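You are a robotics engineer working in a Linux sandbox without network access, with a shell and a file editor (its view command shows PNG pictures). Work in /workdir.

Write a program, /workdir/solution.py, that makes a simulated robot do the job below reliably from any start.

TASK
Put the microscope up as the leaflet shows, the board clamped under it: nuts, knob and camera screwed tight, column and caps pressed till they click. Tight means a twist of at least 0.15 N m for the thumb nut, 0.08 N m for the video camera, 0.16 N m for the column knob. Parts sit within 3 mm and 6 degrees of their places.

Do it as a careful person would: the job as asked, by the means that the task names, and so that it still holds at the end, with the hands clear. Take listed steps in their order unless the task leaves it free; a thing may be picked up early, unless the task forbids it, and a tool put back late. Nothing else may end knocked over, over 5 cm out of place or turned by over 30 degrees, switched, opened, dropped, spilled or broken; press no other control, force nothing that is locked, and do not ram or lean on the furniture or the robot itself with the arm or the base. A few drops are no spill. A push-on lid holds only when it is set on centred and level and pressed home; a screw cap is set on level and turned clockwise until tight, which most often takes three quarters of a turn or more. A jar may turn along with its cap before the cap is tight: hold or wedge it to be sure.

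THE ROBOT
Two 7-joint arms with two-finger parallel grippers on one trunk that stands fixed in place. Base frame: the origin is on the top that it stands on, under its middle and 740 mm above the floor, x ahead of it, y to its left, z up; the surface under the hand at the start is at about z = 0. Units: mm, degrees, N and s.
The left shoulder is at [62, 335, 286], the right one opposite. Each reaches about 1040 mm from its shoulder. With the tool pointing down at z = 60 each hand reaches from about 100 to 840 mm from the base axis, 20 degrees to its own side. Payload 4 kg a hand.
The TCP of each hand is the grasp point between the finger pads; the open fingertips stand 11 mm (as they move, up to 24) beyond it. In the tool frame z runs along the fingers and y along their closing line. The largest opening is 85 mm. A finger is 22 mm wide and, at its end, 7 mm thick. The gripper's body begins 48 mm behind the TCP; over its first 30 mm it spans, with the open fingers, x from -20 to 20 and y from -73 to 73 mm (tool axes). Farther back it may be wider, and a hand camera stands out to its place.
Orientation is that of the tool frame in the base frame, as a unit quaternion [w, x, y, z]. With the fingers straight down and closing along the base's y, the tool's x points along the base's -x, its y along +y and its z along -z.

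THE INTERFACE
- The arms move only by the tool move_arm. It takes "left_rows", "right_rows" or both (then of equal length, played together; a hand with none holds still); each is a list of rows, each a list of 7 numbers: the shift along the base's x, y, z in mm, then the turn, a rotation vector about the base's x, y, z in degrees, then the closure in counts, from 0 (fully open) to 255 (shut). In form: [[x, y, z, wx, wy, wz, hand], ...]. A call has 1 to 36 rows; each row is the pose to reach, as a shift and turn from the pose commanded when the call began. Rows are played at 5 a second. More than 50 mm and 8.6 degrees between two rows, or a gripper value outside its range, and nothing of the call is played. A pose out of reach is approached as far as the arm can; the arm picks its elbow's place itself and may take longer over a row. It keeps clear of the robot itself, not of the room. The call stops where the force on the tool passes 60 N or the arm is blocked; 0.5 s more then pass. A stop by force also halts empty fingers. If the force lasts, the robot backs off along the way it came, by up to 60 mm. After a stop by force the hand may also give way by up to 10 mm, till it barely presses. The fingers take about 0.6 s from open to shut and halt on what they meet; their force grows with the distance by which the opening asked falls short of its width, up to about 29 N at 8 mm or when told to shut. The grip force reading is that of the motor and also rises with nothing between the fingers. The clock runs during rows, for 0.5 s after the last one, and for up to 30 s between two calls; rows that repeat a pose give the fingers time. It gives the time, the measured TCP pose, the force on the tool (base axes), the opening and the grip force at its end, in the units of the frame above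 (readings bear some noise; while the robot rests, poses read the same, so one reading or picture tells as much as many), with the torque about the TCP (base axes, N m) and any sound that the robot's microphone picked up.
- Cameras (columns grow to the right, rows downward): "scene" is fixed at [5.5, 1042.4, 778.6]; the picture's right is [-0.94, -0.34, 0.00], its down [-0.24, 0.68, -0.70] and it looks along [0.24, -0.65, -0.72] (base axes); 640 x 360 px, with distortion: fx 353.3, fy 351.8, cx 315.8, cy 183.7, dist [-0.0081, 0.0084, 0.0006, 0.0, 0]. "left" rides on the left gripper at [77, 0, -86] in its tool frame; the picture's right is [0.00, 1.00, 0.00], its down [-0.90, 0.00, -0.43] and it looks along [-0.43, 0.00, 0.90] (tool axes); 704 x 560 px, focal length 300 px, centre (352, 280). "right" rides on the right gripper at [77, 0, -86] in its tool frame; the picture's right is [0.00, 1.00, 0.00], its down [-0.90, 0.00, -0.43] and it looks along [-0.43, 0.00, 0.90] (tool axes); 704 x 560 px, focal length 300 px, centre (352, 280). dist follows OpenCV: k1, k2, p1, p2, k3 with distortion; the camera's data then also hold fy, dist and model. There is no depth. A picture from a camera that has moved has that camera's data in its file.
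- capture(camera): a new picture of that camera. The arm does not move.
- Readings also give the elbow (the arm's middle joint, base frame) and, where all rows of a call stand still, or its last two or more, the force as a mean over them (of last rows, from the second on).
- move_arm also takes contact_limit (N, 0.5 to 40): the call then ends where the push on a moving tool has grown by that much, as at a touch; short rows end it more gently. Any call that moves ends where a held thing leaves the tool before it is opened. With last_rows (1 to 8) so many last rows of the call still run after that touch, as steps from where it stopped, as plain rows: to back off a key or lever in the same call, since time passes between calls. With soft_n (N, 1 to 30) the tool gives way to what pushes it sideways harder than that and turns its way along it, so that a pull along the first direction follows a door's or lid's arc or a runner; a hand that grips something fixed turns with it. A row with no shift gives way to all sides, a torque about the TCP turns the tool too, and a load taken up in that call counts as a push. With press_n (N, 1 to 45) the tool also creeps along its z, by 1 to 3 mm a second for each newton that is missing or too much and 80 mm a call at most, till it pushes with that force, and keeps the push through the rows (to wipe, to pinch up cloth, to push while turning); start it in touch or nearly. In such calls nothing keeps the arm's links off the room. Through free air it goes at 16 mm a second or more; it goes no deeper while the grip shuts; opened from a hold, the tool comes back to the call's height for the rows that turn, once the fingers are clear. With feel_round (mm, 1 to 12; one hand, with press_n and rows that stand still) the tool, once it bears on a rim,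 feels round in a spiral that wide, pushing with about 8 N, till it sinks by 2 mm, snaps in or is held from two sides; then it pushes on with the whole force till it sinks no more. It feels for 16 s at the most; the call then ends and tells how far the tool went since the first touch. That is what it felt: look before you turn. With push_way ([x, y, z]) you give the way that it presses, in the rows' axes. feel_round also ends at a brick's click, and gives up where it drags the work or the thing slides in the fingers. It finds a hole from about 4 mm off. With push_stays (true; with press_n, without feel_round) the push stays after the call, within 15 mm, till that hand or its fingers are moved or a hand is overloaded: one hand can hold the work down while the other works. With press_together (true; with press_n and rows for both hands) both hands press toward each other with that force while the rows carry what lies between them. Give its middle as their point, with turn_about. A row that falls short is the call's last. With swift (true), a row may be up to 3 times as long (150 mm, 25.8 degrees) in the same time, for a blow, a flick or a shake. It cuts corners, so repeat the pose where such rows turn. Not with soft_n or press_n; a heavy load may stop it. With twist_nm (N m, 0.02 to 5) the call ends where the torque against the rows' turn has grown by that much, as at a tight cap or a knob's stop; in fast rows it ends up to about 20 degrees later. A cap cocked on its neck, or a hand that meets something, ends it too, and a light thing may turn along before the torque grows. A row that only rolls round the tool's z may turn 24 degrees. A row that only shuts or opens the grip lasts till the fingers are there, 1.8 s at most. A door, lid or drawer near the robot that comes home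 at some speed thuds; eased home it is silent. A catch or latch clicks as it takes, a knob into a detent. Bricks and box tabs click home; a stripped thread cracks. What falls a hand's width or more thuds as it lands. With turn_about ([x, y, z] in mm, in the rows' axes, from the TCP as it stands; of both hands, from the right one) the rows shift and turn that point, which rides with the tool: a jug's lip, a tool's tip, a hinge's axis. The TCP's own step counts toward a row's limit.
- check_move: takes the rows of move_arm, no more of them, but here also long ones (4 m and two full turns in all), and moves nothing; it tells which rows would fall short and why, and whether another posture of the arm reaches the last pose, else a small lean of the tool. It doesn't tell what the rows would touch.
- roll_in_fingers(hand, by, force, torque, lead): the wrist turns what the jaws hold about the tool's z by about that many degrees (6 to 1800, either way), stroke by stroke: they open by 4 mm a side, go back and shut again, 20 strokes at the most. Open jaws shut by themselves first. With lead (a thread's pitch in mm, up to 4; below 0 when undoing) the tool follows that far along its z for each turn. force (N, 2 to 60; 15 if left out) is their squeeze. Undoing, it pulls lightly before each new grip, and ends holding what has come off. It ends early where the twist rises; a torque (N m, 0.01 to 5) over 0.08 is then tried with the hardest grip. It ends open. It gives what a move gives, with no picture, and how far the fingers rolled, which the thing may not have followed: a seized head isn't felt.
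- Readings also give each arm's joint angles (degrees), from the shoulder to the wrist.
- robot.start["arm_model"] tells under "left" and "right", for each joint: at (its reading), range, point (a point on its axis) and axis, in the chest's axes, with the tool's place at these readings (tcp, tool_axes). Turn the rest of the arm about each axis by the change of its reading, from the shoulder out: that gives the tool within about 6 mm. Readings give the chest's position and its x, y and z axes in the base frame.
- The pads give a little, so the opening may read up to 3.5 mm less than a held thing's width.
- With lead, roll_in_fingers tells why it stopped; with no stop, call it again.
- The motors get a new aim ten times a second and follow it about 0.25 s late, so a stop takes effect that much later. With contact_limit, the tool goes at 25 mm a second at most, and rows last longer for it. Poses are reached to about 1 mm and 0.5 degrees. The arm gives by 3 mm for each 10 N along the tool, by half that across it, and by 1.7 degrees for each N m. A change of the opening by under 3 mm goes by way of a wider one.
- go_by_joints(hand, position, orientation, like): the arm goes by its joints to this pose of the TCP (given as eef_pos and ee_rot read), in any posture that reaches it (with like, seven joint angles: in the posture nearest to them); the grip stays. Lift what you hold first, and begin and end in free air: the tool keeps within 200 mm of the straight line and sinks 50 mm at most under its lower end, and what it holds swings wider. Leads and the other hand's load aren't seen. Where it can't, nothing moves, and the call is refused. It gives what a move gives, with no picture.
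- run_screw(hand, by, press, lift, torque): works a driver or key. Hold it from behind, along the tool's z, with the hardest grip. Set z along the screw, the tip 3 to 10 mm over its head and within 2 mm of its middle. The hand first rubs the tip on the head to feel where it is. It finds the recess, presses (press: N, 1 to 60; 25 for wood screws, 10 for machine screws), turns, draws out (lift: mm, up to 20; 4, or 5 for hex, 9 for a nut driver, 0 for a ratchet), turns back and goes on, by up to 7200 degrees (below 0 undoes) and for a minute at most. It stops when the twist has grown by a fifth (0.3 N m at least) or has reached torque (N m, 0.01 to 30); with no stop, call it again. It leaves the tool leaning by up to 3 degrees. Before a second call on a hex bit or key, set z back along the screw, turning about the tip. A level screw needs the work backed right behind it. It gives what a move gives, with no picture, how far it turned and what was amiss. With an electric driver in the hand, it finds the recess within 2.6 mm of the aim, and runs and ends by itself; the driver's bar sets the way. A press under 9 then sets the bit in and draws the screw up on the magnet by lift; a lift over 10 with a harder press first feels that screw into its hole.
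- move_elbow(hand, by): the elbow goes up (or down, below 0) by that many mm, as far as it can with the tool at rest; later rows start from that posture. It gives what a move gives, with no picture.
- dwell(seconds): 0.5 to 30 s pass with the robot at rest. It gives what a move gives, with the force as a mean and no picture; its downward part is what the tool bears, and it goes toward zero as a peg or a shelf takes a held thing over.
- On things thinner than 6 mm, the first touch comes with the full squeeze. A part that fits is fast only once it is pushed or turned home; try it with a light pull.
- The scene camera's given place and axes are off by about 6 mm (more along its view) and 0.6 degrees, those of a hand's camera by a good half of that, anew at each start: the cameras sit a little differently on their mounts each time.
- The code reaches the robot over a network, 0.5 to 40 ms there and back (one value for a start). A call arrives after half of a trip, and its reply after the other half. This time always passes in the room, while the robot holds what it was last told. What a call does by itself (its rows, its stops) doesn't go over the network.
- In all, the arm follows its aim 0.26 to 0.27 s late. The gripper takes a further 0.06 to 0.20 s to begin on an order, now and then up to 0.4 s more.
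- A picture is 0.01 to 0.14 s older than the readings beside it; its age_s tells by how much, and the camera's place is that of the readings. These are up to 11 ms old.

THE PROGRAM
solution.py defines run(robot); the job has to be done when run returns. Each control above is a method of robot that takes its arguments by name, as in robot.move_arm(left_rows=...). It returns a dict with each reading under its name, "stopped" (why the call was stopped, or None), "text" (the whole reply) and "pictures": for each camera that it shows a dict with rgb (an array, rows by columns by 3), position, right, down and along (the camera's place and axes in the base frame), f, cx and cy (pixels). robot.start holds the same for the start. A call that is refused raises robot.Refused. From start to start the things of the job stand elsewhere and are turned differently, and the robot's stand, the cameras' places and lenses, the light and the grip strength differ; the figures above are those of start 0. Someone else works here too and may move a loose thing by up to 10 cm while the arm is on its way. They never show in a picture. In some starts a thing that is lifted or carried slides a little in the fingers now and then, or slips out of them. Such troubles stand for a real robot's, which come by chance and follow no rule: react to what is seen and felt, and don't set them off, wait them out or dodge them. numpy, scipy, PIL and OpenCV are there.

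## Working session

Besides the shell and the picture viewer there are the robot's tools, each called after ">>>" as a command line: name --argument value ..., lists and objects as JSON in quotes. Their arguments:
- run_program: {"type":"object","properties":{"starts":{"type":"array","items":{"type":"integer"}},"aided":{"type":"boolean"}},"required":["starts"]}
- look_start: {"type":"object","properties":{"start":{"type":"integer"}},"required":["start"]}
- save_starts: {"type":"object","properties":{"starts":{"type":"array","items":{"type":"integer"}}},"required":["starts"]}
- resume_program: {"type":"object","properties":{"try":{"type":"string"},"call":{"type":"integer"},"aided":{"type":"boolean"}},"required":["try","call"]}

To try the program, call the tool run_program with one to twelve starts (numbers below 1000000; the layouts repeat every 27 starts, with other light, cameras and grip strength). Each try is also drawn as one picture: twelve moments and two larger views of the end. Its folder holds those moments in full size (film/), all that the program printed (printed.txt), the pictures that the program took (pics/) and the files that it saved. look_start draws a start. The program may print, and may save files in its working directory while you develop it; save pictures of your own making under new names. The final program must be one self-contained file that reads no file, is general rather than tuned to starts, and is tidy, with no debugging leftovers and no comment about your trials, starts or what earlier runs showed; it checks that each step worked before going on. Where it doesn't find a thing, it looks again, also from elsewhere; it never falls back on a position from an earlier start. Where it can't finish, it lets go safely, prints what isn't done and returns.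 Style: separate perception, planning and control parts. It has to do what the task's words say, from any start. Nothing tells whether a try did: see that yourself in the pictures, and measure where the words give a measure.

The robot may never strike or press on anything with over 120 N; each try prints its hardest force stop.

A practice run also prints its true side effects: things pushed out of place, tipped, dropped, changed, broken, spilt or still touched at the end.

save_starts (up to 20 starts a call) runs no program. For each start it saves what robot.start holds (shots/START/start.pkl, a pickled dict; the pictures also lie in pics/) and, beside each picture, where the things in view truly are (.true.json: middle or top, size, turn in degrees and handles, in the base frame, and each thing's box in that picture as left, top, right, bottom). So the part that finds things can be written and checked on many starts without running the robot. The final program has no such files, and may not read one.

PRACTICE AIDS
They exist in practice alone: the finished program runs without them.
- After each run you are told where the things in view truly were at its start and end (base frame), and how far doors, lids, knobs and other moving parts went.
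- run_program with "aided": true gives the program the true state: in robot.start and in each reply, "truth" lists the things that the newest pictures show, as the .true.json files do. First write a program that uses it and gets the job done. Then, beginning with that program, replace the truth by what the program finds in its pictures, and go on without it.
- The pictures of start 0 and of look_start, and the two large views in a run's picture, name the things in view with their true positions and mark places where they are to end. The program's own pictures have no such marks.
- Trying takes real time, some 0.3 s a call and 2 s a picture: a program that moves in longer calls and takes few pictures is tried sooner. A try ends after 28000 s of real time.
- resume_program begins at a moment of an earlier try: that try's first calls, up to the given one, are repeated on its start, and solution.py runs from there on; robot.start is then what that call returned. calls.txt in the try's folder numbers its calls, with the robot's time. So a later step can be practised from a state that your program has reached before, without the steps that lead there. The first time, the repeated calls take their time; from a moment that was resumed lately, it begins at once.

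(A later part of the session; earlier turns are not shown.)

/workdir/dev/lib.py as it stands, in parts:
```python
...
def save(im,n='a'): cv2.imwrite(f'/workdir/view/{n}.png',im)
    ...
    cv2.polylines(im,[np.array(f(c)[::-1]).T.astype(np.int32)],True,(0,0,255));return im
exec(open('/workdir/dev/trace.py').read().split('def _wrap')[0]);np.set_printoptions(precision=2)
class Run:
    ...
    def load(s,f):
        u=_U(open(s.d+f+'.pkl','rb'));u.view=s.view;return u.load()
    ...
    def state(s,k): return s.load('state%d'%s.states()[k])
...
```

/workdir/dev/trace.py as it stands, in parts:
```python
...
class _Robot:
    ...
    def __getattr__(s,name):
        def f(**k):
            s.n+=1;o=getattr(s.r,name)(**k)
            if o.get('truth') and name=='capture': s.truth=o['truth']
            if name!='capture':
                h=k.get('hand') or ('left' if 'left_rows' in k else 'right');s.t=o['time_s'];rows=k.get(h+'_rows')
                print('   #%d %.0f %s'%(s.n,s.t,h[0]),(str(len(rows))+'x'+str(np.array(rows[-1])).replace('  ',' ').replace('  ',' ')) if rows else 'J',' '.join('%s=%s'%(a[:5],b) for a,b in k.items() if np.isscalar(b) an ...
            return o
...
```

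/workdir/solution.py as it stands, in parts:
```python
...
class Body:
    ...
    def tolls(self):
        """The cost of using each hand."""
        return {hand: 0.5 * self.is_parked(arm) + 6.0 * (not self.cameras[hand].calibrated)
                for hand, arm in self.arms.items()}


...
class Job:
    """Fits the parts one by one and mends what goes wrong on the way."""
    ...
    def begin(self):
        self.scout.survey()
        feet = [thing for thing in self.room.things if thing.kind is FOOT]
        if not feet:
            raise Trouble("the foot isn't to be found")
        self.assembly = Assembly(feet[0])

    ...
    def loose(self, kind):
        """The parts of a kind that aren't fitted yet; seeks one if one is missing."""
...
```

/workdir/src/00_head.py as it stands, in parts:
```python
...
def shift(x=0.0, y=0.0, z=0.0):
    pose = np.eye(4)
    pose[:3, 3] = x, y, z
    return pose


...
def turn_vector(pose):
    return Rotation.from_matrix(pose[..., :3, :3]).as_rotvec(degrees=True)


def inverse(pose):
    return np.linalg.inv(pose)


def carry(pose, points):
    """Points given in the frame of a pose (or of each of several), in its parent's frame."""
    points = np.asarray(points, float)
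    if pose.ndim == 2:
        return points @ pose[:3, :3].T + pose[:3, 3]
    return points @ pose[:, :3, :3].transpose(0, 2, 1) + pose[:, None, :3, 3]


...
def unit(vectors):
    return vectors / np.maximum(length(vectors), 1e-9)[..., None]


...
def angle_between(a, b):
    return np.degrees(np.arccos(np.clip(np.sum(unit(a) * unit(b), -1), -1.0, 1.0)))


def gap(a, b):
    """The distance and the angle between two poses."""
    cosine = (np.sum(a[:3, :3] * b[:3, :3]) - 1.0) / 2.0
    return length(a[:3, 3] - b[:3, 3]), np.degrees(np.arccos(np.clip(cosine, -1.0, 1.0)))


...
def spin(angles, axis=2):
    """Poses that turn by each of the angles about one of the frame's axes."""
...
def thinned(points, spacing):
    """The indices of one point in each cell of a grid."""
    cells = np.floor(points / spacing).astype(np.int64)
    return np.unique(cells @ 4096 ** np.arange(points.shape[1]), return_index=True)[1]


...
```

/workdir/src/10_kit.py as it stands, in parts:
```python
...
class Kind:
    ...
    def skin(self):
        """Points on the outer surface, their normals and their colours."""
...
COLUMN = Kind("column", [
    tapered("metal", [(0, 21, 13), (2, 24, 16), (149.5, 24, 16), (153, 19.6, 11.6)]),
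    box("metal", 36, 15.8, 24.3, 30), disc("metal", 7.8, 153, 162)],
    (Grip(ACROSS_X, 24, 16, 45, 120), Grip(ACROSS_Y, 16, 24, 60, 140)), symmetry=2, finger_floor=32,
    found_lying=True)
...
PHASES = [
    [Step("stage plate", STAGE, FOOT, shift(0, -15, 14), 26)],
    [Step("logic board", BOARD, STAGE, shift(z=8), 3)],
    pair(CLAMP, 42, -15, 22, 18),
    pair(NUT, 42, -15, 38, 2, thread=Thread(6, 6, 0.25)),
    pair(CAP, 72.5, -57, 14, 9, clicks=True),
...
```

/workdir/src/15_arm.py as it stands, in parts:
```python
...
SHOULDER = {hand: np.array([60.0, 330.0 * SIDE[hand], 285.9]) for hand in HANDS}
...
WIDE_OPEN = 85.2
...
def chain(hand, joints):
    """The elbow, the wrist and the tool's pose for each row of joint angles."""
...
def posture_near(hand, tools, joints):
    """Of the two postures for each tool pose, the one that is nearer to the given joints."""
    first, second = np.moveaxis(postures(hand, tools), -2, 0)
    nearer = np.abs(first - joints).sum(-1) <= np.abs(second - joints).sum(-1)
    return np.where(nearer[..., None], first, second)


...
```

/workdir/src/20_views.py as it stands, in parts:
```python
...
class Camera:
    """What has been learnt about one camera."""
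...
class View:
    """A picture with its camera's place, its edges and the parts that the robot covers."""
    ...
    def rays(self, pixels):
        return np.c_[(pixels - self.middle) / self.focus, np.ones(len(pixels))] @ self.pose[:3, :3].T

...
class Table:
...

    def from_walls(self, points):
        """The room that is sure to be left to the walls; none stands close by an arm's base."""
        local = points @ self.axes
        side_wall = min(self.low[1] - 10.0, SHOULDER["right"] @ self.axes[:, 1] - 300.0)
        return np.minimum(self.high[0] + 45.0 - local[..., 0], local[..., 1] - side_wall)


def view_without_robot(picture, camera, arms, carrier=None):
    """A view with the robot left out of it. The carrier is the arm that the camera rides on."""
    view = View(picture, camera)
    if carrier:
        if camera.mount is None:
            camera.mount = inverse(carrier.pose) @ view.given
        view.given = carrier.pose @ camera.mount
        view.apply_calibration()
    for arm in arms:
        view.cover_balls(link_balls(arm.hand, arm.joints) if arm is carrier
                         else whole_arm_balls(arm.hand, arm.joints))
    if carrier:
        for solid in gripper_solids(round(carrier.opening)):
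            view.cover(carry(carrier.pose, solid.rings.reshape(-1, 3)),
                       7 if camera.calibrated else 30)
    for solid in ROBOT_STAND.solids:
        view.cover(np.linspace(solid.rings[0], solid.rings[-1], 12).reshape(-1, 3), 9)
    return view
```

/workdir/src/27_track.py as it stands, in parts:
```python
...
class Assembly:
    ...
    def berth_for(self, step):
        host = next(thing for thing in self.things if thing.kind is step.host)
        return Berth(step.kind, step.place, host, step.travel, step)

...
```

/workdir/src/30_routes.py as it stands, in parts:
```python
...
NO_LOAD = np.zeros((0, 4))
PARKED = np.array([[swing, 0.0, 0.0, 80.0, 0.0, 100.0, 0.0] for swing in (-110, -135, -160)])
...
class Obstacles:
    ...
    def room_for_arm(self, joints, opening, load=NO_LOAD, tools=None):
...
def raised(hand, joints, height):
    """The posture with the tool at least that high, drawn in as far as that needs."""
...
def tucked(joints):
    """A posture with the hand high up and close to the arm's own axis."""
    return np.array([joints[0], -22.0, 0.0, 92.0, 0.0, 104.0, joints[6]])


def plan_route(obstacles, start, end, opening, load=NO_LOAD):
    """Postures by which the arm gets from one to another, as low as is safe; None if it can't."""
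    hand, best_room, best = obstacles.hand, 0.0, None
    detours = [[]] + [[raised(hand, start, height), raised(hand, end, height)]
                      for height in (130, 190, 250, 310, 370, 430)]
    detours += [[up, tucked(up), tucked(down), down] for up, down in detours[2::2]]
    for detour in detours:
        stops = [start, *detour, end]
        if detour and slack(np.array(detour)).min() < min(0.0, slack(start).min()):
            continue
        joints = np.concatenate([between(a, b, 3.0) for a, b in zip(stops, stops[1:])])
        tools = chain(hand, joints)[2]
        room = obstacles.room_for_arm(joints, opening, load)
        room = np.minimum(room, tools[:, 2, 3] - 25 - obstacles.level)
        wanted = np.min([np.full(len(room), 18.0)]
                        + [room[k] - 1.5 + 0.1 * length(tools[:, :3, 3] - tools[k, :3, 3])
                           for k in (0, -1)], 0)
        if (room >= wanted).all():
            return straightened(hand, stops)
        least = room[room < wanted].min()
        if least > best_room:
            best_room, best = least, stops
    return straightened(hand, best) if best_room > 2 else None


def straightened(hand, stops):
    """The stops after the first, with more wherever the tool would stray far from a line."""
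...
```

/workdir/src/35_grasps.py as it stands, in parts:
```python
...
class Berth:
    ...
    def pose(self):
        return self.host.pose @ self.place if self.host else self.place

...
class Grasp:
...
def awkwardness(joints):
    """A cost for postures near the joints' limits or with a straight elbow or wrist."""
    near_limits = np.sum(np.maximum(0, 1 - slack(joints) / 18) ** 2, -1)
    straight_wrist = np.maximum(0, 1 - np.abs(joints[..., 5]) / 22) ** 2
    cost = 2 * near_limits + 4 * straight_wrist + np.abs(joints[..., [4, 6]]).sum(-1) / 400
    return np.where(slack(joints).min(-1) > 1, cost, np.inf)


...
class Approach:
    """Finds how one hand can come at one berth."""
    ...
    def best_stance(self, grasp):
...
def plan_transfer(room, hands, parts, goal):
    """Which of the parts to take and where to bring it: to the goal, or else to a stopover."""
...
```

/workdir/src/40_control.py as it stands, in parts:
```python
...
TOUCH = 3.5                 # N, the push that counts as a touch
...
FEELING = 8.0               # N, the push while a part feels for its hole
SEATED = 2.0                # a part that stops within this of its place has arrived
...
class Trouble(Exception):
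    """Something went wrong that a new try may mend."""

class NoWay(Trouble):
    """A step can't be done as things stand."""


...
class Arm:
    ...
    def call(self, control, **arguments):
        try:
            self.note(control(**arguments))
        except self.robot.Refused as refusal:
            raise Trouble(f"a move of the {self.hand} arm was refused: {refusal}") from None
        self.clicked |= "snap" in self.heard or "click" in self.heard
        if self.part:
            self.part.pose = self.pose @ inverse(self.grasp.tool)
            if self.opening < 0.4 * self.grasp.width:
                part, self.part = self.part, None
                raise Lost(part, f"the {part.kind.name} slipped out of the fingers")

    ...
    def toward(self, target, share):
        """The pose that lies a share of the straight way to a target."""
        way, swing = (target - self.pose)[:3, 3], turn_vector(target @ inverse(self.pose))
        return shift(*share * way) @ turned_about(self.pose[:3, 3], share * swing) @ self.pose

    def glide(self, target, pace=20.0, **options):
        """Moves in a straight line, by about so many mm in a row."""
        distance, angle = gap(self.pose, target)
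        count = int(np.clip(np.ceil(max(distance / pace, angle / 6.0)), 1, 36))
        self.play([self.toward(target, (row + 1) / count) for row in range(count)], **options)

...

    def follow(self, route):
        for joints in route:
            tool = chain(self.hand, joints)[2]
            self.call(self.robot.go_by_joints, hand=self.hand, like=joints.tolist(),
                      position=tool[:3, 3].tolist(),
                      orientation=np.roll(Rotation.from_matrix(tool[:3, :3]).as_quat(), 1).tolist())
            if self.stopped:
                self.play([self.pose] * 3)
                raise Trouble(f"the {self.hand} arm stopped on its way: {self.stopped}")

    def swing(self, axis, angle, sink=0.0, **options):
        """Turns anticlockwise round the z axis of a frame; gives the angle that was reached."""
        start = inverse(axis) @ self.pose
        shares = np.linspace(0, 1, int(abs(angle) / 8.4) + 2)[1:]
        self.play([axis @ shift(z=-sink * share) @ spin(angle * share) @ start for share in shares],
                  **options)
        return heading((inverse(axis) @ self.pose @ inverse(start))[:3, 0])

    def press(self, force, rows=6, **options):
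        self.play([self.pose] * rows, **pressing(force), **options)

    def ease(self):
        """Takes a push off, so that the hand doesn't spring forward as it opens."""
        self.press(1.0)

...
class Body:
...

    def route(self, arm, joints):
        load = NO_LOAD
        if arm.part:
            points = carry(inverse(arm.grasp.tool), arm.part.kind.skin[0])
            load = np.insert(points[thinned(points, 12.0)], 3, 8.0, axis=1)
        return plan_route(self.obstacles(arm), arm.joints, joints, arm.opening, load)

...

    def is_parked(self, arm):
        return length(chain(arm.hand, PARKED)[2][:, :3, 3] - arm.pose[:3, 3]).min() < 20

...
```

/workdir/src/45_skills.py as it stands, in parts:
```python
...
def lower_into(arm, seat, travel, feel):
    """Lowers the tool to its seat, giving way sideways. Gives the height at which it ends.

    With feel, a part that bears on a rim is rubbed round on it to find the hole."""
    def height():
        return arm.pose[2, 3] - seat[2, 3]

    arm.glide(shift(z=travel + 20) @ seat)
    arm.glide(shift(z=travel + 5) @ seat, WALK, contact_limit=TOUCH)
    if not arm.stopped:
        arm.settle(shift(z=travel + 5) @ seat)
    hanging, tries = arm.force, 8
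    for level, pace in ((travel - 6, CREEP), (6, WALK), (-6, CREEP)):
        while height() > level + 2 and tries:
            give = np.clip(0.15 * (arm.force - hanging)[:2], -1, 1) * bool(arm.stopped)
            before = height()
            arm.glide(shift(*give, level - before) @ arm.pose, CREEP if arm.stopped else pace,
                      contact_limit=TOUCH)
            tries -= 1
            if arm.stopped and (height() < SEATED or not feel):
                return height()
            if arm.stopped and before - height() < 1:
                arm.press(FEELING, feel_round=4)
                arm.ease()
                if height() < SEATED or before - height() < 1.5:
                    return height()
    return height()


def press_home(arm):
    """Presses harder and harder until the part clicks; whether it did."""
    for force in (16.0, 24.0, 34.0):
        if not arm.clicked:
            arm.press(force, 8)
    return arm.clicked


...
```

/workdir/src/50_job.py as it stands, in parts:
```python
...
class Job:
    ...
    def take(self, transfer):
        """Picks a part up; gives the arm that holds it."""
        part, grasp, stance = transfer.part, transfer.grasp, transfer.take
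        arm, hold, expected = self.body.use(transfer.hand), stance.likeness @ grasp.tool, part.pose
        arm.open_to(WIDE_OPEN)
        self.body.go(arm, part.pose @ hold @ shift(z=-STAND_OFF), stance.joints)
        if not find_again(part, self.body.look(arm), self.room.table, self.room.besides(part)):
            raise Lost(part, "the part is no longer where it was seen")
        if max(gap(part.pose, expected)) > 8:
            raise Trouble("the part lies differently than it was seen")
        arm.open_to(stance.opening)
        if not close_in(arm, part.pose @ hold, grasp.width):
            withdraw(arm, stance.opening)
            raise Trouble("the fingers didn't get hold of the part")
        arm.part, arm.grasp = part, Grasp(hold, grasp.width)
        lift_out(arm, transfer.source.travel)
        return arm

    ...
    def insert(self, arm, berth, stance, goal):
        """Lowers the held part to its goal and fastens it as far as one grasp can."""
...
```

View /workdir/view/a.png

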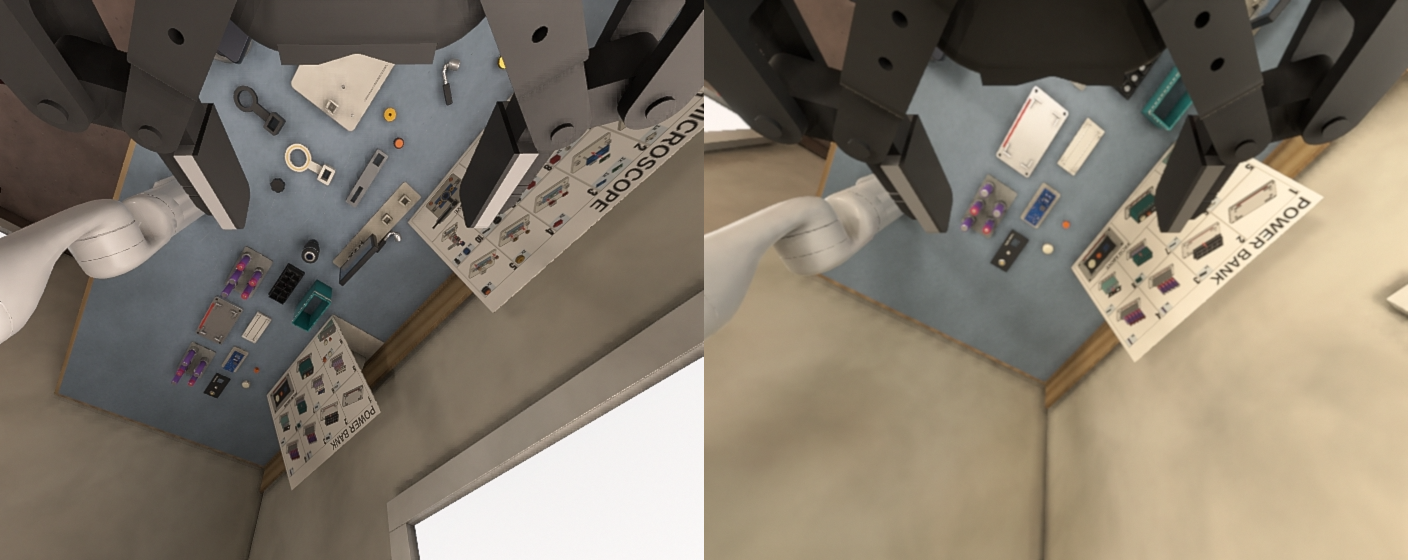

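```bash
cd /workdir && cat > /tmp/b.py <<'E'
exec(open('/workdir/dev/lib.py').read())
j=json.load(open('/workdir/runs/023_start7/pics/012_left.json'));j['rgb']=cv2.imread('/workdir/runs/023_start7/pics/012_left.png')[:,:,::-1]
v=View(j,Camera());print(v.eye)
for n,(u,w) in dict(outer=(388,497),inner=(413,525),outer2=(703,291),inner2=(703,358),strip_top=(264,487),strip_low=(260,465),corner=(248,558)).items():
    r=v.rays(np.array([[703-u,559-w]]))[0]
    print(n,[v.eye+r*(x-v.eye[0])/r[0] for x in (700,730,760,790)])
save(cv2.resize(j['rgb'][::-1,::-1,::-1][440:560,360:520],None,fx=4,fy=4,interpolation=cv2.INTER_CUBIC))
E
python /tmp/b.py
```

```text
[267.7  31.6 718.6]
outer [array([ 700.  , -462.73,  420.03]), array([ 730.  , -497.03,  399.31]), array([ 760.  , -531.33,  378.59]), array([ 790.  , -565.64,  357.87])]
inner [array([ 700.  , -405.98,  483.05]), array([ 730.  , -436.35,  466.7 ]), array([ 760.  , -466.71,  450.35]), array([ 790.  , -497.08,  434.01])]
outer2 [array([700.  , 114.21, 425.85]), array([730.  , 119.95, 405.54]), array([760.  , 125.68, 385.22]), array([790.  , 131.41, 364.91])]
inner2 [array([700.  ,  57.38, 484.34]), array([730.  ,  59.17, 468.08]), array([760.  ,  60.95, 451.82]), array([790.  ,  62.74, 435.57])]
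strip_top [array([  700.  , -1151.35,   129.82]), array([  730.  , -1233.44,    88.96]), array([  760.  , -1315.53,    48.1 ]), array([  790.  , -1397.63,     7.24])]
strip_low [array([  700.  , -1259.81,     2.01]), array([  730.  , -1349.43,   -47.71]), array([  760.  , -1439.05,   -97.44]), array([  790.  , -1528.67,  -147.17])]
corner [array([  700.  , -1146.53,   333.41]), array([  730.  , -1228.28,   306.68]), array([  760.  , -1310.04,   279.95]), array([  790.  , -1391.8 ,   253.22])]
```

View /workdir/view/a.png

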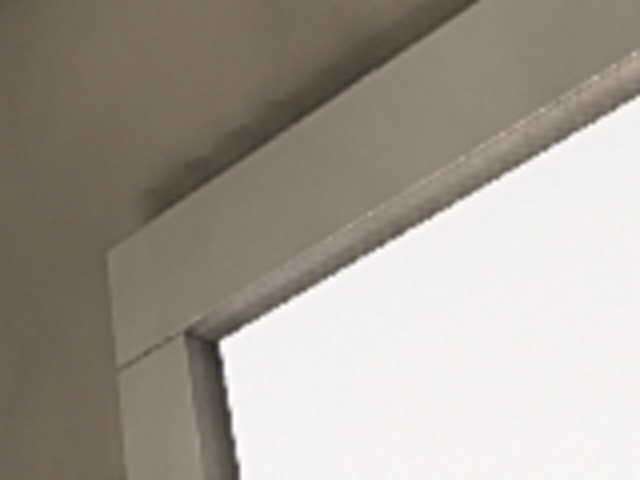

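```bash
cd /workdir && cat runs/022_start7/calls.txt | tr '\n' ';'; echo; cat runs/023_start7/calls.txt | tr '\n' ';'; cat > /tmp/a.py <<'E'
exec(open('/workdir/dev/lib.py').read())
R=Run('021_start7');room,A,done,ls,cams,cl=R.state(-1)
st=PHASES[5][0];g=A.berth_for(st)
tr=plan_transfer(room,{'left':0,'right':.5},[t for t in room.things if t.kind is COLUMN],g)
s=Approach(room,tr.hand,g,tr.part).best_stance(tr.grasp)
tool=shift(z=45)@tr.part.pose@tr.take.likeness@tr.grasp.tool;q=posture_near('left',tool,tr.take.joints)
e=posture_near('left',shift(z=66.5)@g.pose@s.likeness@tr.grasp.tool,s.joints)
a,b=raised('left',q,310),raised('left',e,310)
for m in np.linspace(a,b,9):
    T=chain('left',m)[2];print(m,T[:3,3],carry(T@inverse(tr.grasp.tool),[(0,0,0),(0,0,162)]).ravel())
print(straightened('left',[a,b]))
print(straightened('left',[tucked(PARKED[0]*0),np.array([0,-60,0,120,0,30,0.]),np.array([60,-60,0,120,0,30,0.])]))
E
python /tmp/a.py
```

```text
1 1.6 s move_arm;2 2.3 s move_arm;3 4.8 s go_by_joints;4 9.2 s go_by_joints;5 13.5 s go_by_joints;6 15.3 s go_by_joints;7 22.8 s go_by_joints;
1 1.6 s move_arm;2 2.3 s move_arm;3 4.8 s go_by_joints;4 9.3 s go_by_joints;5 13.6 s go_by_joints;6 15.3 s go_by_joints;7 22.9 s go_by_joints;8 26.1 s go_by_joints;9 26.1 s capture;[  21.17   12.32    0.    109.32 -134.03  -73.3    60.54] [439.63 410.14 310.  ] [456.64 490.16 290.98 423.36 331.64 293.4 ]
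[  22.94   13.25    0.    108.08 -120.27  -51.7    49.22] [569.68 340.63 327.73] [613.82 410.03 310.69 538.26 266.73 311.76]
[  24.72   14.18    0.    106.84 -106.5   -30.1    37.89] [647.9  221.75 356.14] [715.12 269.67 340.69 596.97 158.88 343.61]
[ 26.49  15.11   0.   105.6  -92.73  -8.49  26.56] [654.43  83.26 373.48] [734.74 100.83 356.26 584.61  40.96 367.23]
[ 28.27  16.03   0.   104.36 -78.96  13.11  15.23] [590.99 -35.26 367.2 ] [669.64 -50.4  341.89 510.47 -49.27 372.04]
[ 30.05  16.96   0.   103.11 -65.19  34.71   3.91] [479.53 -98.98 339.33] [ 541.06 -139.16  298.66  402.07  -85.09  361.91]
[ 31.82  17.89   0.   101.87 -51.43  56.31  -7.42] [353.79 -90.8  305.65] [ 387.54 -138.5   245.33  292.79  -60.83  351.32]
[ 33.6   18.82   0.   100.63 -37.66  77.91 -18.75] [246.95 -17.74 289.12] [251.18 -50.71 211.98 209.08   7.77 357.08]
[ 35.37  19.75   0.    99.39 -23.89  99.52 -30.07] [180.29  91.4  310.  ] [162.5   91.76 227.92 162.49  91.64 389.92]
[array([  24.72,   14.18,    0.  ,  106.84, -106.5 ,  -30.1 ,   37.89]), array([ 28.27,  16.03,   0.  , 104.36, -78.96,  13.11,  15.23]), array([ 31.82,  17.89,   0.  , 101.87, -51.43,  56.31,  -7.42]), array([ 35.37,  19.75,   0.  ,  99.39, -23.89,  99.52, -30.07])]
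[array([  0., -60.,   0., 120.,   0.,  30.,   0.]), array([ 60., -60.,   0., 120.,   0.,  30.,   0.])]
```

```bash
cd /workdir && cat > dev/ed.py <<'E'
def sub(p,old,new):
    import glob
    p=glob.glob('/workdir/src/'+p+'*')[0] if p[0].isdigit() else '/workdir/'+p
    s=open(p).read()
    if isinstance(old,tuple):
        i=s.index(old[0]);j=s.index(old[1],i) if old[1] else len(s);s=s[:i]+new+s[j:]
    else:
        assert s.count(old)==1,(s.count(old),old);s=s.replace(old,new)
    open(p,'w').write(s)
E
python - <<'E'
exec(open('/workdir/dev/ed.py').read())
sub('20',('    def from_walls','def view_without_robot'),'''    def from_walls(self, points):
        """The room that is sure to be left to the walls and to what hangs on them higher up.

        No wall stands close by an arm's base."""
        local = points @ self.axes
        side_wall = min(self.low[1] - 10.0, SHOULDER["right"] @ self.axes[:, 1] - 300.0)
        return (np.minimum(self.high[0] + 25.0 - local[..., 0], local[..., 1] - side_wall)
                - np.clip(points[..., 2] - 280.0, 0.0, 45.0))


''')
sub('30',('def plan_route','    for detour in detours'),'''def folded(start, end, share):
    """A posture between two others in which a straight wrist doesn't reach far out."""
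    swing = start[0] + share * (end[0] - start[0])
    return np.r_[swing, -25.0, 0.0, 130.0, (start + end)[4:] * (0.5, 0.0, 0.5)]


def plan_route(obstacles, start, end, opening, load=NO_LOAD, skipped=0):
    """Postures by which the arm gets from one to another, as low as is safe; None if it can't."""
    hand, best_room, best = obstacles.hand, 0.0, None
    over = [[raised(hand, start, height), raised(hand, end, height)]
            for height in (130, 190, 250, 310, 370, 430)]
    detours = [[], *over]
    if start[5] * end[5] < 0:
        detours = [[up, folded(up, down, share), down] for up, down in over[2:]
                   for share in (0.5, 0.0, 1.0)] + detours
    detours += [[up, tucked(up), tucked(down), down] for up, down in over[1::2]]
''')
sub('30','    for detour in detours:','    for detour in detours[skipped:]:')
sub('35','''    cost = 2 * near_limits + 4 * straight_wrist + np.abs(joints[..., [4, 6]]).sum(-1) / 400
''','''    cost = (2 * near_limits + 4 * straight_wrist + 0.6 * (joints[..., 5] < 0)
            + np.abs(joints[..., [4, 6]]).sum(-1) / 400)
''')
sub('40',('    def follow(self','    def swing('),'''    def follow(self, route):
        """Goes by the joints from posture to posture; whether it got to the last."""
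        for joints in route:
            tool, start = chain(self.hand, joints)[2], self.pose
            orientation = np.roll(Rotation.from_matrix(tool[:3, :3]).as_quat(), 1)
            try:
                self.call(self.robot.go_by_joints, hand=self.hand, like=joints.tolist(),
                          position=tool[:3, 3].tolist(), orientation=orientation.tolist())
            except Refusal:
                self.glide(shift(*30 * unit(SHOULDER[self.hand] + 400 * Z - start[:3, 3])) @ start,
                           WALK, contact_limit=2 * TOUCH)
                return False
            if self.stopped:
                self.glide(self.toward(start, min(1.0, 30 / max(gap(self.pose, start)[0], 1))))
                return False
        return True

''')
sub('40','class NoWay(Trouble):','''class Refusal(Trouble):
    """The robot wouldn't make a move."""


class NoWay(Trouble):''')
sub('40','raise Trouble(f"a move of','raise Refusal(f"a move of')
sub('40','''        self.clicked |= "snap" in self.heard or "click" in self.heard
''','''        if "snap" in self.heard or "click" in self.heard or "pop" in self.heard:
            self.clicked = not self.heard.rstrip("']. ").endswith("pop")
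''')
sub('40',('    def route(self','    def is_parked'),'''    def travel(self, arm, joints):
        """Goes to a posture, by other routes if one fails; whether it got there."""
        load, obstacles = NO_LOAD, self.obstacles(arm)
        if arm.part:
            points = carry(inverse(arm.grasp.tool), arm.part.kind.skin[0])
            load = np.insert(points[thinned(points, 12.0)], 3, 8.0, axis=1)
        for skipped in (0, 4, 8):
            route = plan_route(obstacles, arm.joints, joints, arm.opening, load, skipped)
            if route is not None and arm.follow(route):
                return True
        return False

    def go(self, arm, tool, like):
        """Brings the tool to a pose, in the posture nearest to the given one."""
        if not self.travel(arm, posture_near(arm.hand, tool, like)):
            raise Trouble(f"the {arm.hand} arm has no clear way")

    def visit(self, arm, joints):
        """Goes to a posture if there is room for it; whether it did."""
        roomy = self.obstacles(arm).room_for_arm(joints[None], WIDE_OPEN)[0] > 16
        return roomy and self.travel(arm, joints)

''')
sub('45',('            if arm.stopped and (height() < SEATED','def press_home'),'''            if arm.clicked or arm.stopped and (height() < SEATED or not feel):
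                return height()
            if arm.stopped and before - height() < 1:
                on_rim = height() > max(travel - 16, travel / 2)
                arm.press(FEELING, **{"feel_round": 4} if on_rim else {})
                arm.ease()
                if arm.clicked or height() < SEATED or before - height() < 1.5:
                    return height()
    return height()


''')
sub('50','''        arm.part, arm.grasp = part, Grasp(hold, grasp.width)
''','''        off = inverse(part.pose @ hold) @ arm.pose
        hold = hold @ shift(off[0, 3], 0, off[2, 3]) @ spin(turn_vector(off)[1], 1)
        arm.part, arm.grasp = part, Grasp(hold, grasp.width)
''')
sub('dev/trace.py',"s.n+=1;o=getattr(s.r,name)(**k)","""try: o=getattr(s.r,name)(**k)
            except s.Refused as e: print('  REFUSED',name,np.array(k.get('like',0)),e);raise
            s.n+=1""")
sub('dev/trace.py',"[-110:]),o.get('heard') or '')","[:150].split('hand): ')[-1][:60]),repr(o['heard']) if o.get('heard') else '')")
E
./mk 021_start7/rec/state511.pkl
```

```text
(no output)
```

>>> resume_program --try "021_start7" --call 511

```text
start 7: the program ran to its end; ended at 1015 s after 50 calls; force stops 0; side effects: scope column is still touched; picture: runs/024_start7/film.png
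truly, at the start (base frame, mm): microscope foot middle [217.0, 94.0, 20.0], turned 90.0 degrees; stage plate middle [220.0, 302.0, 6.0], turned 11.0 degrees; logic board middle [265.0, 413.0, 15.0], turned -60.0 degrees; board clamp middle [357.0, 351.0, 5.0], turned 46.0 degrees; column spacer middle [319.0, 299.0, 12.0], turned 175.0 degrees; column spacer middle [131.0, 452.0, 12.0], turned -117.0 degrees; ring light middle [250.0, -111.0, 12.0], turned -84.0 degrees; lens arm middle [111.0, -80.0, 15.0], turned -94.0 degrees; zoom lens middle [358.0, -274.0, 38.0], turned -115.0 degrees; screen bracket middle [372.0, -64.0, 10.0], turned -87.0 degrees; small screen middle [458.0, -220.0, 55.0], turned -95.0 degrees; side lamp middle [403.0, 183.0, 9.0], turned -125.0 degrees; side lamp middle [512.0, -159.0, 8.0], turned -179.0 degrees; thumb nut middle [337.0, 67.0, 7.0], turned 46.0 degrees; dimmer cap middle [426.0, 544.0, 8.0], turned -76.0 degrees; thumb nut middle [462.0, 264.0, 7.0], turned 73.0 degrees
truly, at the end (base frame, mm): microscope foot middle [219.0, 93.0, 20.0], turned 89.0 degrees; stage plate middle [234.0, 93.0, 20.0], turned 89.0 degrees; logic board middle [234.0, 93.0, 25.0], turned 89.0 degrees; board clamp middle [234.0, 132.0, 27.0], turned 89.0 degrees; column spacer middle [319.0, 299.0, 12.0], turned 175.0 degrees; board clamp middle [234.0, 54.0, 27.0], turned -91.0 degrees; ring light middle [250.0, -111.0, 12.0], turned -84.0 degrees; lens arm middle [111.0, -80.0, 15.0], turned -94.0 degrees; zoom lens middle [358.0, -274.0, 38.0], turned -115.0 degrees; screen bracket middle [372.0, -64.0, 10.0], turned -87.0 degrees; small screen middle [458.0, -220.0, 55.0], turned -95.0 degrees; side lamp middle [403.0, 183.0, 9.0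], turned -125.0 degrees; side lamp middle [512.0, -159.0, 8.0], turned -179.0 degrees; thumb nut middle [235.0, 135.0, 38.0], turned 47.0 degrees; dimmer cap middle [275.0, 20.0, 22.0], turned -156.0 degrees; thumb nut middle [234.0, 51.0, 38.0], turned 52.0 degrees
Not done: column, lower spacer, ring light, lens arm, upper spacer, screen bracket, column knob, zoom lens, video camera, right side lamp, left side lamp, screen.
END t 1015 cpu 3
```

```bash
cd /workdir; ./lg 024_start7 0 8;  ./lg 024_start7 18 42
```

```text
== column call 0 t 0 cpu 1
 PLAN column left cost 5.7 w 24 z [0 71 -71] tip [0 -0.8 65] from [441.9 418 8.3] 1s
 #1 943 l 1x[0 0 0 0 0 0 0] -> [276.3 20.8 111.6] F [-0.1 0.4 -0.3] Tz 0.02 op 85.4 q3 -3 
 #2 945 l J -> [274.1 20.2 250.1] F [-0.2 -0.2 -1] Tz 0.01 op 85.4 q3 -4 
 #3 948 l J -> [290.2 -67.5 376.1] F [0.1 0.6 -0.5] Tz -0.01 op 85.4 q3 -1 
 #4 950 l J -> [377.2 47.5 506.3] F [0.5 0.3 -0.5] Tz -0.01 op 85.4 q3 0 
 #5 953 l J -> [534.5 207.3 403] F [-0.3 0.3 0.1] Tz 0.00 op 85.4 q3 -2 
 #6 955 l J -> [428.8 362.3 250.2] F [-0.2 0.4 -0.1] Tz 0.01 op 85.4 q3 0 
 #7 957 l J -> [429.5 363.6 75.9] F [0.6 -0.2 -1.5] Tz -0.01 op 85.4 q3 -1 
 again v2 column True marks 0.88 0.86 delta [-0.5 3.1 0.3 1.7 0 -0.5]
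 #18 975 l J -> [542.2 293.7 394.3] F [0 0.2 -1.6] Tz 0.04 op 24.1 q3 -4 
 REFUSED go_by_joints [27.4 -25 0 130 -78.3 0 14.8] it found no way there; nothing moved
 #19 977 l 8x[-25.6 1.9 15.5 0 0 0 255] conta=7.0 -> [516.2 295.8 409.7] F [-0.1 0.4 -1.5] Tz 0.01 op 24.1 q3 -4 
 REFUSED go_by_joints [20.4 -25 0 130 -67.8 0 5.4] it found no way there; nothing moved
 #20 979 l 8x[-25.6 1.9 15.5 0 0 0 255] conta=7.0 -> [491.3 297.7 424.6] F [0.3 0.3 -1.7] Tz 0.01 op 24.1 q3 -2 
 REFUSED go_by_joints [35.2 -25 0 130 -70.6 0 5.5] it found no way there; nothing moved
 #21 981 l 8x[-25.6 1.9 15.5 0 0 0 255] conta=7.0 -> [464.8 299.4 440.3] F [0 0 -1] Tz 0.00 op 24.1 q3 -3 
column: the left arm has no clear way
 REFUSED go_by_joints [-7.6 -25 0 130 -76 0 95.1] it found no way there; nothing moved
 #22 984 l 8x[-25.6 1.9 15.5 0 0 0 255] conta=7.0 -> [440 301.3 456.5] F [0.1 -0.2 -0.2] Tz 0.00 op 24.1 q3 -4 
 REFUSED go_by_joints [29.2 -25 0 130 -78.3 0 94.7] it found no way there; nothing moved
 #23 986 l 8x[-25.6 1.9 15.5 0 0 0 255] conta=7.0 -> [413.5 302.4 472.7] F [0.2 0 -2.1] Tz 0.02 op 24.1 q3 -6 
 REFUSED go_by_joints [-42.7 -25 0 130 -80.7 0 93.6] it found no way there; nothing moved
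 #24 988 l 8x[-25.6 2 15.5 0 0 0 255] conta=7.0 -> [388.4 305.6 487.5] F [0 0.5 -1.8] Tz 0.04 op 24.1 q3 -8 
Giving up: the left arm has no clear way.
 REFUSED go_by_joints [-39.1 -25 0 130 -65.6 0 30] it found no way there; nothing moved
 #25 990 l 8x[-25.6 1.9 15.5 0 0 0 255] conta=7.0 -> [363.1 307.1 503.1] F [0.1 0.1 -0.9] Tz 0.03 op 24.1 q3 -10 
 REFUSED go_by_joints [32.7 -25 0 130 -66.8 0 31.1] it found no way there; nothing moved
 #26 993 l 8x[-25.6 1.9 15.5 0 0 0 255] conta=7.0 -> [337.2 309.4 517.7] F [-0.1 -0.2 -1.9] Tz 0.01 op 24.1 q3 -12 
 #27 996 l J -> [274.8 655.4 594.6] F [-0.1 -0.2 -0.7] Tz -0.01 op 24.1 q3 -5 
 REFUSED go_by_joints [-110 -25 0 130 -68 0 32.2] it found no way there; nothing moved
 #28 999 l 8x[-16.1 -24.4 6.8 0 0 0 255] conta=7.0 -> [259 630.6 601.4] F [-0.3 0.4 -2.5] Tz 0.02 op 24.1 q3 -7 
 REFUSED go_by_joints [-85 -25 0 130 -53.8 0 27.1] it found no way there; nothing moved
 #29 1001 l 8x[-16.1 -24.4 6.8 0 0 0 255] conta=7.0 -> [241.8 607.1 608.6] F [0 -0.2 -2] Tz 0.01 op 24.1 q3 -8 
 REFUSED go_by_joints [-32.9 -25 0 130 -56.2 0 29.5] it found no way there; nothing moved
 #30 1003 l 8x[-16 -24.4 6.8 0 0 0 255] conta=7.0 -> [226.3 582.5 615] F [0.4 -0.2 -1.4] Tz 0.02 op 24.1 q3 -11 
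 #31 1006 l J -> [25.9 709.5 625.6] F [-0.2 0.2 -1.8] Tz -0.01 op 24.1 q3 -5 
 REFUSED go_by_joints [-135 -25 0 130 -58.4 0 31.6] it found no way there; nothing moved
 #32 1008 l 8x[2.7 -29.5 4.7 0 0 0 255] conta=7.0 -> [29.1 680.3 630.3] F [0.1 0.5 -1.6] Tz 0.01 op 24.1 q3 -7 
 REFUSED go_by_joints [-120.2 -25 0 130 -48.6 0 28.4] it found no way there; nothing moved
 #33 1011 l 8x[2.6 -29.5 4.7 0 0 0 255] conta=7.0 -> [31.9 651.1 635.1] F [-0.4 1.1 -1.2] Tz -0.02 op 24.1 q3 -8 
 REFUSED go_by_joints [-77 -25 0 130 -52.5 0 32.4] it found no way there; nothing moved
 #34 1013 l 8x[2.6 -29.5 4.7 0 0 0 255] conta=7.0 -> [34.1 621.6 640.4] F [1 -0.4 -1.9] Tz 0.00 op 24.1 q3 -10 
 REFUSED go_by_joints [-160 -25 0 130 -55.8 0 35.7] it found no way there; nothing moved
 #35 1015 l 8x[2.6 -29.5 4.6 0 0 0 255] conta=7.0 -> [36.8 592.7 644.4] F [0.2 1.2 -2] Tz -0.01 op 24.1 q3 -12 
Giving up: the left arm can't get out of the way.
Not done: column, lower spacer, ring light, lens arm, upper spacer, screen bracket, column knob, zoom lens, video camera, right side lamp, left side lamp, screen.
END t 1015 cpu 3
```

```bash
cd /workdir && ./mk 021_start7/rec/state511.pkl && cat >> solution.py <<'E'

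def _exp(job):
    job.begin();b=job.body;arm=b.arms['left']
    def t(q):
        q=np.array(q,float);T=chain('left',q)[2];t0=time.time()
        try: arm.call(arm.robot.go_by_joints,hand='left',like=q.tolist(),position=T[:3,3].tolist(),orientation=np.roll(Rotation.from_matrix(T[:3,:3]).as_quat(),1).tolist());print('OK ',q,arm.joints-q,'%.1f'%(time.time()-t0));return True
        except Refusal as e: print('NO ',q,'%.1f'%(time.time()-t0));return False
    def series():
        mid=np.array([24,-5,0,121,-104,-35,36.])
        b.travel(arm,np.array([21.2,15,0,113,-130,-68,55]));t(mid)
        for q in ([27.4,-25,0,130,-78.3,0,14.8],[27.4,-25,0,130,-78.3,-15,14.8],[27.4,-25,0,130,-78.3,15,14.8],[27.4,-25,0,130,-78.3,30,14.8],[27.4,-25,0,130,-78.3,50,14.8],[27.4,-15,0,125,-78.3,-5,14.8],[27.4,-25,0,130,-30,-30,14.8]):
            if t(q): t(mid)
    series()
    g=job.assembly.berth_for(PHASES[5][0]);job.take(plan_transfer(job.room,b.tolls(),job.loose(COLUMN),g));series()
    raise SystemExit
Job.carry_out=_exp
E
```

```text
(no output)
```

>>> resume_program --try "021_start7" --call 511

```text
start 7: the program ran to its end; ended at 1014 s after 49 calls; force stops 0; side effects: scope column is still touched; picture: runs/025_start7/film.png
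truly, at the start (base frame, mm): microscope foot middle [217.0, 94.0, 20.0], turned 90.0 degrees; stage plate middle [220.0, 302.0, 6.0], turned 11.0 degrees; logic board middle [265.0, 413.0, 15.0], turned -60.0 degrees; board clamp middle [357.0, 351.0, 5.0], turned 46.0 degrees; column spacer middle [319.0, 299.0, 12.0], turned 175.0 degrees; column spacer middle [131.0, 452.0, 12.0], turned -117.0 degrees; ring light middle [250.0, -111.0, 12.0], turned -84.0 degrees; lens arm middle [111.0, -80.0, 15.0], turned -94.0 degrees; zoom lens middle [358.0, -274.0, 38.0], turned -115.0 degrees; screen bracket middle [372.0, -64.0, 10.0], turned -87.0 degrees; small screen middle [458.0, -220.0, 55.0], turned -95.0 degrees; side lamp middle [403.0, 183.0, 9.0], turned -125.0 degrees; side lamp middle [512.0, -159.0, 8.0], turned -179.0 degrees; thumb nut middle [337.0, 67.0, 7.0], turned 46.0 degrees; dimmer cap middle [426.0, 544.0, 8.0], turned -76.0 degrees; thumb nut middle [462.0, 264.0, 7.0], turned 73.0 degrees
truly, at the end (base frame, mm): microscope foot middle [219.0, 93.0, 20.0], turned 89.0 degrees; stage plate middle [234.0, 93.0, 20.0], turned 89.0 degrees; logic board middle [234.0, 93.0, 25.0], turned 89.0 degrees; board clamp middle [234.0, 132.0, 27.0], turned 89.0 degrees; column spacer middle [319.0, 299.0, 12.0], turned 175.0 degrees; board clamp middle [234.0, 54.0, 27.0], turned -91.0 degrees; ring light middle [250.0, -111.0, 12.0], turned -84.0 degrees; lens arm middle [111.0, -80.0, 15.0], turned -94.0 degrees; zoom lens middle [358.0, -274.0, 38.0], turned -115.0 degrees; screen bracket middle [372.0, -64.0, 10.0], turned -87.0 degrees; small screen middle [458.0, -220.0, 55.0], turned -95.0 degrees; side lamp middle [403.0, 183.0, 9.0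], turned -125.0 degrees; side lamp middle [512.0, -159.0, 8.0], turned -179.0 degrees; thumb nut middle [235.0, 135.0, 38.0], turned 47.0 degrees; dimmer cap middle [275.0, 20.0, 22.0], turned -156.0 degrees; thumb nut middle [234.0, 51.0, 38.0], turned 52.0 degrees
Not done: column, lower spacer, ring light, lens arm, upper spacer, screen bracket, column knob, zoom lens, video camera, right side lamp, left side lamp, screen.
END t 1014 cpu 2
```

```bash
cd /workdir; grep -E "^(OK|NO|Trace|\w+Error)" runs/025_start7/log.txt
```

```text
(no output)
```

```bash
cd /workdir && echo true >> mk && ./mk 021_start7/rec/state511.pkl && cat >> solution.py <<'E'

def _exp(job):
    job.begin();b=job.body;arm=b.arms['left']
    def t(q):
        q=np.array(q,float);T=chain('left',q)[2];t0=time.time()
        try: arm.call(arm.robot.go_by_joints,hand='left',like=q.tolist(),position=T[:3,3].tolist(),orientation=np.roll(Rotation.from_matrix(T[:3,:3]).as_quat(),1).tolist());print('OK ',q,arm.joints-q,'%.1f'%(time.time()-t0));return True
        except Refusal as e: print('NO ',q,'%.1f'%(time.time()-t0));return False
    def series():
        mid=np.array([24,-5,0,121,-104,-35,36.])
        b.travel(arm,np.array([21.2,15,0,113,-130,-68,55]));t(mid)
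        for q in ([27.4,-25,0,130,-78.3,0,14.8],[27.4,-25,0,130,-78.3,-15,14.8],[27.4,-25,0,130,-78.3,15,14.8],[27.4,-25,0,130,-78.3,30,14.8],[27.4,-25,0,130,-78.3,50,14.8],[27.4,-15,0,125,-78.3,-5,14.8],[27.4,-10,0,142,-78.3,-5,14.8],[27.4,-25,0,130,-30,-30,14.8]):
            if t(q): t(mid)
    series()
    g=job.assembly.berth_for(PHASES[5][0]);job.take(plan_transfer(job.room,b.tolls(),job.loose(COLUMN),g));series()
    raise SystemExit
Job.carry_out=_exp
E
```

```text
(no output)
```

>>> resume_program --try "021_start7" --call 511

```text
start 7: the program ran to its end; ended at 1045 s after 47 calls; force stops 0; side effects: scope column is still touched; picture: runs/026_start7/film.png
truly, at the start (base frame, mm): microscope foot middle [217.0, 94.0, 20.0], turned 90.0 degrees; stage plate middle [220.0, 302.0, 6.0], turned 11.0 degrees; logic board middle [265.0, 413.0, 15.0], turned -60.0 degrees; board clamp middle [357.0, 351.0, 5.0], turned 46.0 degrees; column spacer middle [319.0, 299.0, 12.0], turned 175.0 degrees; column spacer middle [131.0, 452.0, 12.0], turned -117.0 degrees; ring light middle [250.0, -111.0, 12.0], turned -84.0 degrees; lens arm middle [111.0, -80.0, 15.0], turned -94.0 degrees; zoom lens middle [358.0, -274.0, 38.0], turned -115.0 degrees; screen bracket middle [372.0, -64.0, 10.0], turned -87.0 degrees; small screen middle [458.0, -220.0, 55.0], turned -95.0 degrees; side lamp middle [403.0, 183.0, 9.0], turned -125.0 degrees; side lamp middle [512.0, -159.0, 8.0], turned -179.0 degrees; thumb nut middle [337.0, 67.0, 7.0], turned 46.0 degrees; dimmer cap middle [426.0, 544.0, 8.0], turned -76.0 degrees; thumb nut middle [462.0, 264.0, 7.0], turned 73.0 degrees
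truly, at the end (base frame, mm): microscope foot middle [219.0, 93.0, 20.0], turned 89.0 degrees; stage plate middle [234.0, 93.0, 20.0], turned 89.0 degrees; logic board middle [234.0, 93.0, 25.0], turned 89.0 degrees; board clamp middle [234.0, 132.0, 27.0], turned 89.0 degrees; column spacer middle [319.0, 299.0, 12.0], turned 175.0 degrees; board clamp middle [234.0, 54.0, 27.0], turned -91.0 degrees; ring light middle [250.0, -111.0, 12.0], turned -84.0 degrees; lens arm middle [111.0, -80.0, 15.0], turned -94.0 degrees; zoom lens middle [358.0, -274.0, 38.0], turned -115.0 degrees; screen bracket middle [372.0, -64.0, 10.0], turned -87.0 degrees; small screen middle [458.0, -220.0, 55.0], turned -95.0 degrees; side lamp middle [403.0, 183.0, 9.0], turned -125.0 degrees; side lamp middle [512.0, -159.0, 8.0], turned -179.0 degrees; thumb nut middle [235.0, 135.0, 38.0], turned 47.0 degrees; dimmer cap middle [275.0, 20.0, 22.0], turned -156.0 degrees; thumb nut middle [234.0, 51.0, 38.0], turned 52.0 degrees
OK  [  24.   -5.    0.  121. -104.  -35.   36.] [-2.8  0.1 -2.9 -0.1 -0.1 -0.1 -0.1] 5.2
END t 1045 cpu 1
```

```bash
cd /workdir; grep -E "^(OK|NO|Trace|\w+Error)" runs/026_start7/log.txt
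```

```text
OK  [  24.   -5.    0.  121. -104.  -35.   36.] [-2.4  0.2 -2.5 -0.3 -0.6 -0.2  0.5] 2.0
OK  [ 27.4 -25.    0.  130.  -78.3   0.   14.8] [ 0.   0.  -0.1  0.1 -1.4 -0.1  1.5] 2.1
OK  [  24.   -5.    0.  121. -104.  -35.   36.] [-1.1  0.  -1.   0.2  0.6  0.2 -0.7] 1.9
OK  [ 27.4 -25.    0.  130.  -78.3 -15.   14.8] [-0.6  0.1 -0.5  0.1  0.2 -0.1 -0.7] 1.5
OK  [  24.   -5.    0.  121. -104.  -35.   36.] [-0.5  0.1 -0.4  0.1  0.4  0.1 -0.4] 1.5
OK  [ 27.4 -25.    0.  130.  -78.3  15.   14.8] [ 0.4  0.   0.   0.3 -1.8 -0.6  1.6] 2.7
OK  [  24.   -5.    0.  121. -104.  -35.   36.] [-1.7  0.1 -1.6 -0.1 -0.4  0.1  0.1] 2.2
OK  [ 27.4 -25.    0.  130.  -78.3  30.   14.8] [ 0.5 -0.1  0.   0.2 -0.3 -0.6  0.2] 2.4
OK  [  24.   -5.    0.  121. -104.  -35.   36.] [-2.8  0.  -2.4 -0.2 -0.9  0.5  1. ] 2.4
OK  [ 27.4 -25.    0.  130.  -78.3  50.   14.8] [-0.6 -0.2 -0.4  0.1  0.1  0.1 -0.1] 2.6
OK  [  24.   -5.    0.  121. -104.  -35.   36.] [-2.8 -0.1 -2.3  0.3  0.4  0.8 -0.4] 3.8
OK  [ 27.4 -15.    0.  125.  -78.3  -5.   14.8] [ 1.3  0.   0.6  0.1 -1.5 -0.8  1.3] 1.8
OK  [  24.   -5.    0.  121. -104.  -35.   36.] [-2.5 -0.1 -2.   0.2  0.2  0.8 -0.2] 2.4
OK  [ 27.4 -10.    0.  142.  -78.3  -5.   14.8] [ 0.8 -0.1  0.6  0.3  5.2 -0.2 -5.3] 1.7
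OK  [  24.   -5.    0.  121. -104.  -35.   36.] [-5.2  0.1 -4.8  0.  -0.2  0.6 -0.2] 1.8
OK  [ 27.4 -25.    0.  130.  -30.  -30.   14.8] [-2.1  0.  -1.   0.1  2.   0.4 -2.5] 3.3
OK  [  24.   -5.    0.  121. -104.  -35.   36.] [-1.5  0.1 -1.5  0.2  0.4  0.2 -0.4] 3.3
OK  [  24.   -5.    0.  121. -104.  -35.   36.] [-3.7  0.2 -3.6 -0.2 -0.3  0.1  0.1] 2.1
NO  [ 27.4 -25.    0.  130.  -78.3   0.   14.8] 0.2
OK  [ 27.4 -25.    0.  130.  -78.3 -15.   14.8] [ 0.5  0.1  0.   0.1  0.3 -0.7 -0.8] 2.6
OK  [  24.   -5.    0.  121. -104.  -35.   36.] [-0.5  0.  -0.4 -0.1 -0.3  0.2  0.2] 2.4
NO  [ 27.4 -25.    0.  130.  -78.3  15.   14.8] 0.3
NO  [ 27.4 -25.    0.  130.  -78.3  30.   14.8] 0.3
NO  [ 27.4 -25.    0.  130.  -78.3  50.   14.8] 0.4
NO  [ 27.4 -15.    0.  125.  -78.3  -5.   14.8] 0.3
NO  [ 27.4 -10.    0.  142.  -78.3  -5.   14.8] 0.3
OK  [ 27.4 -25.    0.  130.  -30.  -30.   14.8] [-1.9  0.  -1.2 -0.1  0.8  0.7 -1.4] 5.2
OK  [  24.   -5.    0.  121. -104.  -35.   36.] [-2.8  0.1 -2.9 -0.1 -0.1 -0.1 -0.1] 5.2
```

```bash
cd /workdir && cat > /tmp/b.py <<'E'
exec(open('/workdir/dev/lib.py').read())
mid=np.array([22,-5,-2,121,-104,-35,36.])
L=[(mid,q,o) for q,o in zip(([27.4,-25,0,130,-78.3,0,14.8],[27.4,-25,0,130,-78.3,-15,14.8],[27.4,-25,0,130,-78.3,15,14.8],[27.4,-25,0,130,-78.3,50,14.8],[27.4,-15,0,125,-78.3,-5,14.8],[27.4,-10,0,142,-78.3,-5,14.8],[27.4,-25,0,130,-30,-30,14.8]),'NYNNNNY')]+[(np.array([21.2,15,0,113,-130,-68,55]),mid,'Y')]
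for a,b,o in L:
    T=chain('left',np.linspace(a,b,9))[2];g=T[:,2,:3]
    print(o,angle_between(g,g[0]).round(),'tooltilt',angle_between(-T[:,:3,2],Z).round(),T[[0,-1],:3,3].round().ravel(), 'gap',np.array(gap(T[0],T[-1])))
E
python /tmp/b.py
```

```text
N [ 0.  4.  7. 10. 13. 15. 17. 18. 19.] tooltilt [61. 64. 66. 68. 70. 72. 73. 74. 75.] [545. 301. 418. 437. 133. 506.] gap [217.92  41.99]
Y [ 0.  3.  6.  9. 12. 14. 17. 18. 20.] tooltilt [61. 64. 66. 69. 71. 73. 75. 77. 79.] [545. 301. 418. 467. 206. 524.] gap [162.25  31.34]
N [ 0.  4.  8. 12. 14. 17. 18. 20. 21.] tooltilt [61. 64. 66. 68. 70. 71. 72. 73. 73.] [545. 301. 418. 388.  70. 493.] gap [288.84  54.65]
N [ 0.  6. 11. 16. 19. 23. 25. 27. 30.] tooltilt [61. 63. 66. 68. 70. 71. 72. 72. 72.] [545. 301. 418. 224. -18. 488.] gap [457.68  86.95]
N [ 0.  3.  6.  8. 10. 12. 13. 14. 15.] tooltilt [61. 63. 65. 67. 68. 69. 70. 71. 71.] [545. 301. 418. 496. 132. 485.] gap [187.75  35.92]
N [ 0.  1.  2.  3.  4.  6.  9. 11. 15.] tooltilt [61. 61. 60. 59. 58. 56. 54. 52. 49.] [545. 301. 418. 421. 171. 288.] gap [221.67  33.86]
Y [ 0.  7. 14. 20. 27. 34. 40. 46. 52.] tooltilt [ 61.  67.  73.  79.  84.  89.  94.  98. 101.] [545. 301. 418. 467. 205. 646.] gap [259.32  61.44]
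Y [ 0.  6. 11. 17. 22. 27. 31. 36. 40.] tooltilt [46. 46. 47. 49. 51. 53. 56. 58. 61.] [451. 413. 282. 545. 301. 418.] gap [199.43  49.44]
```

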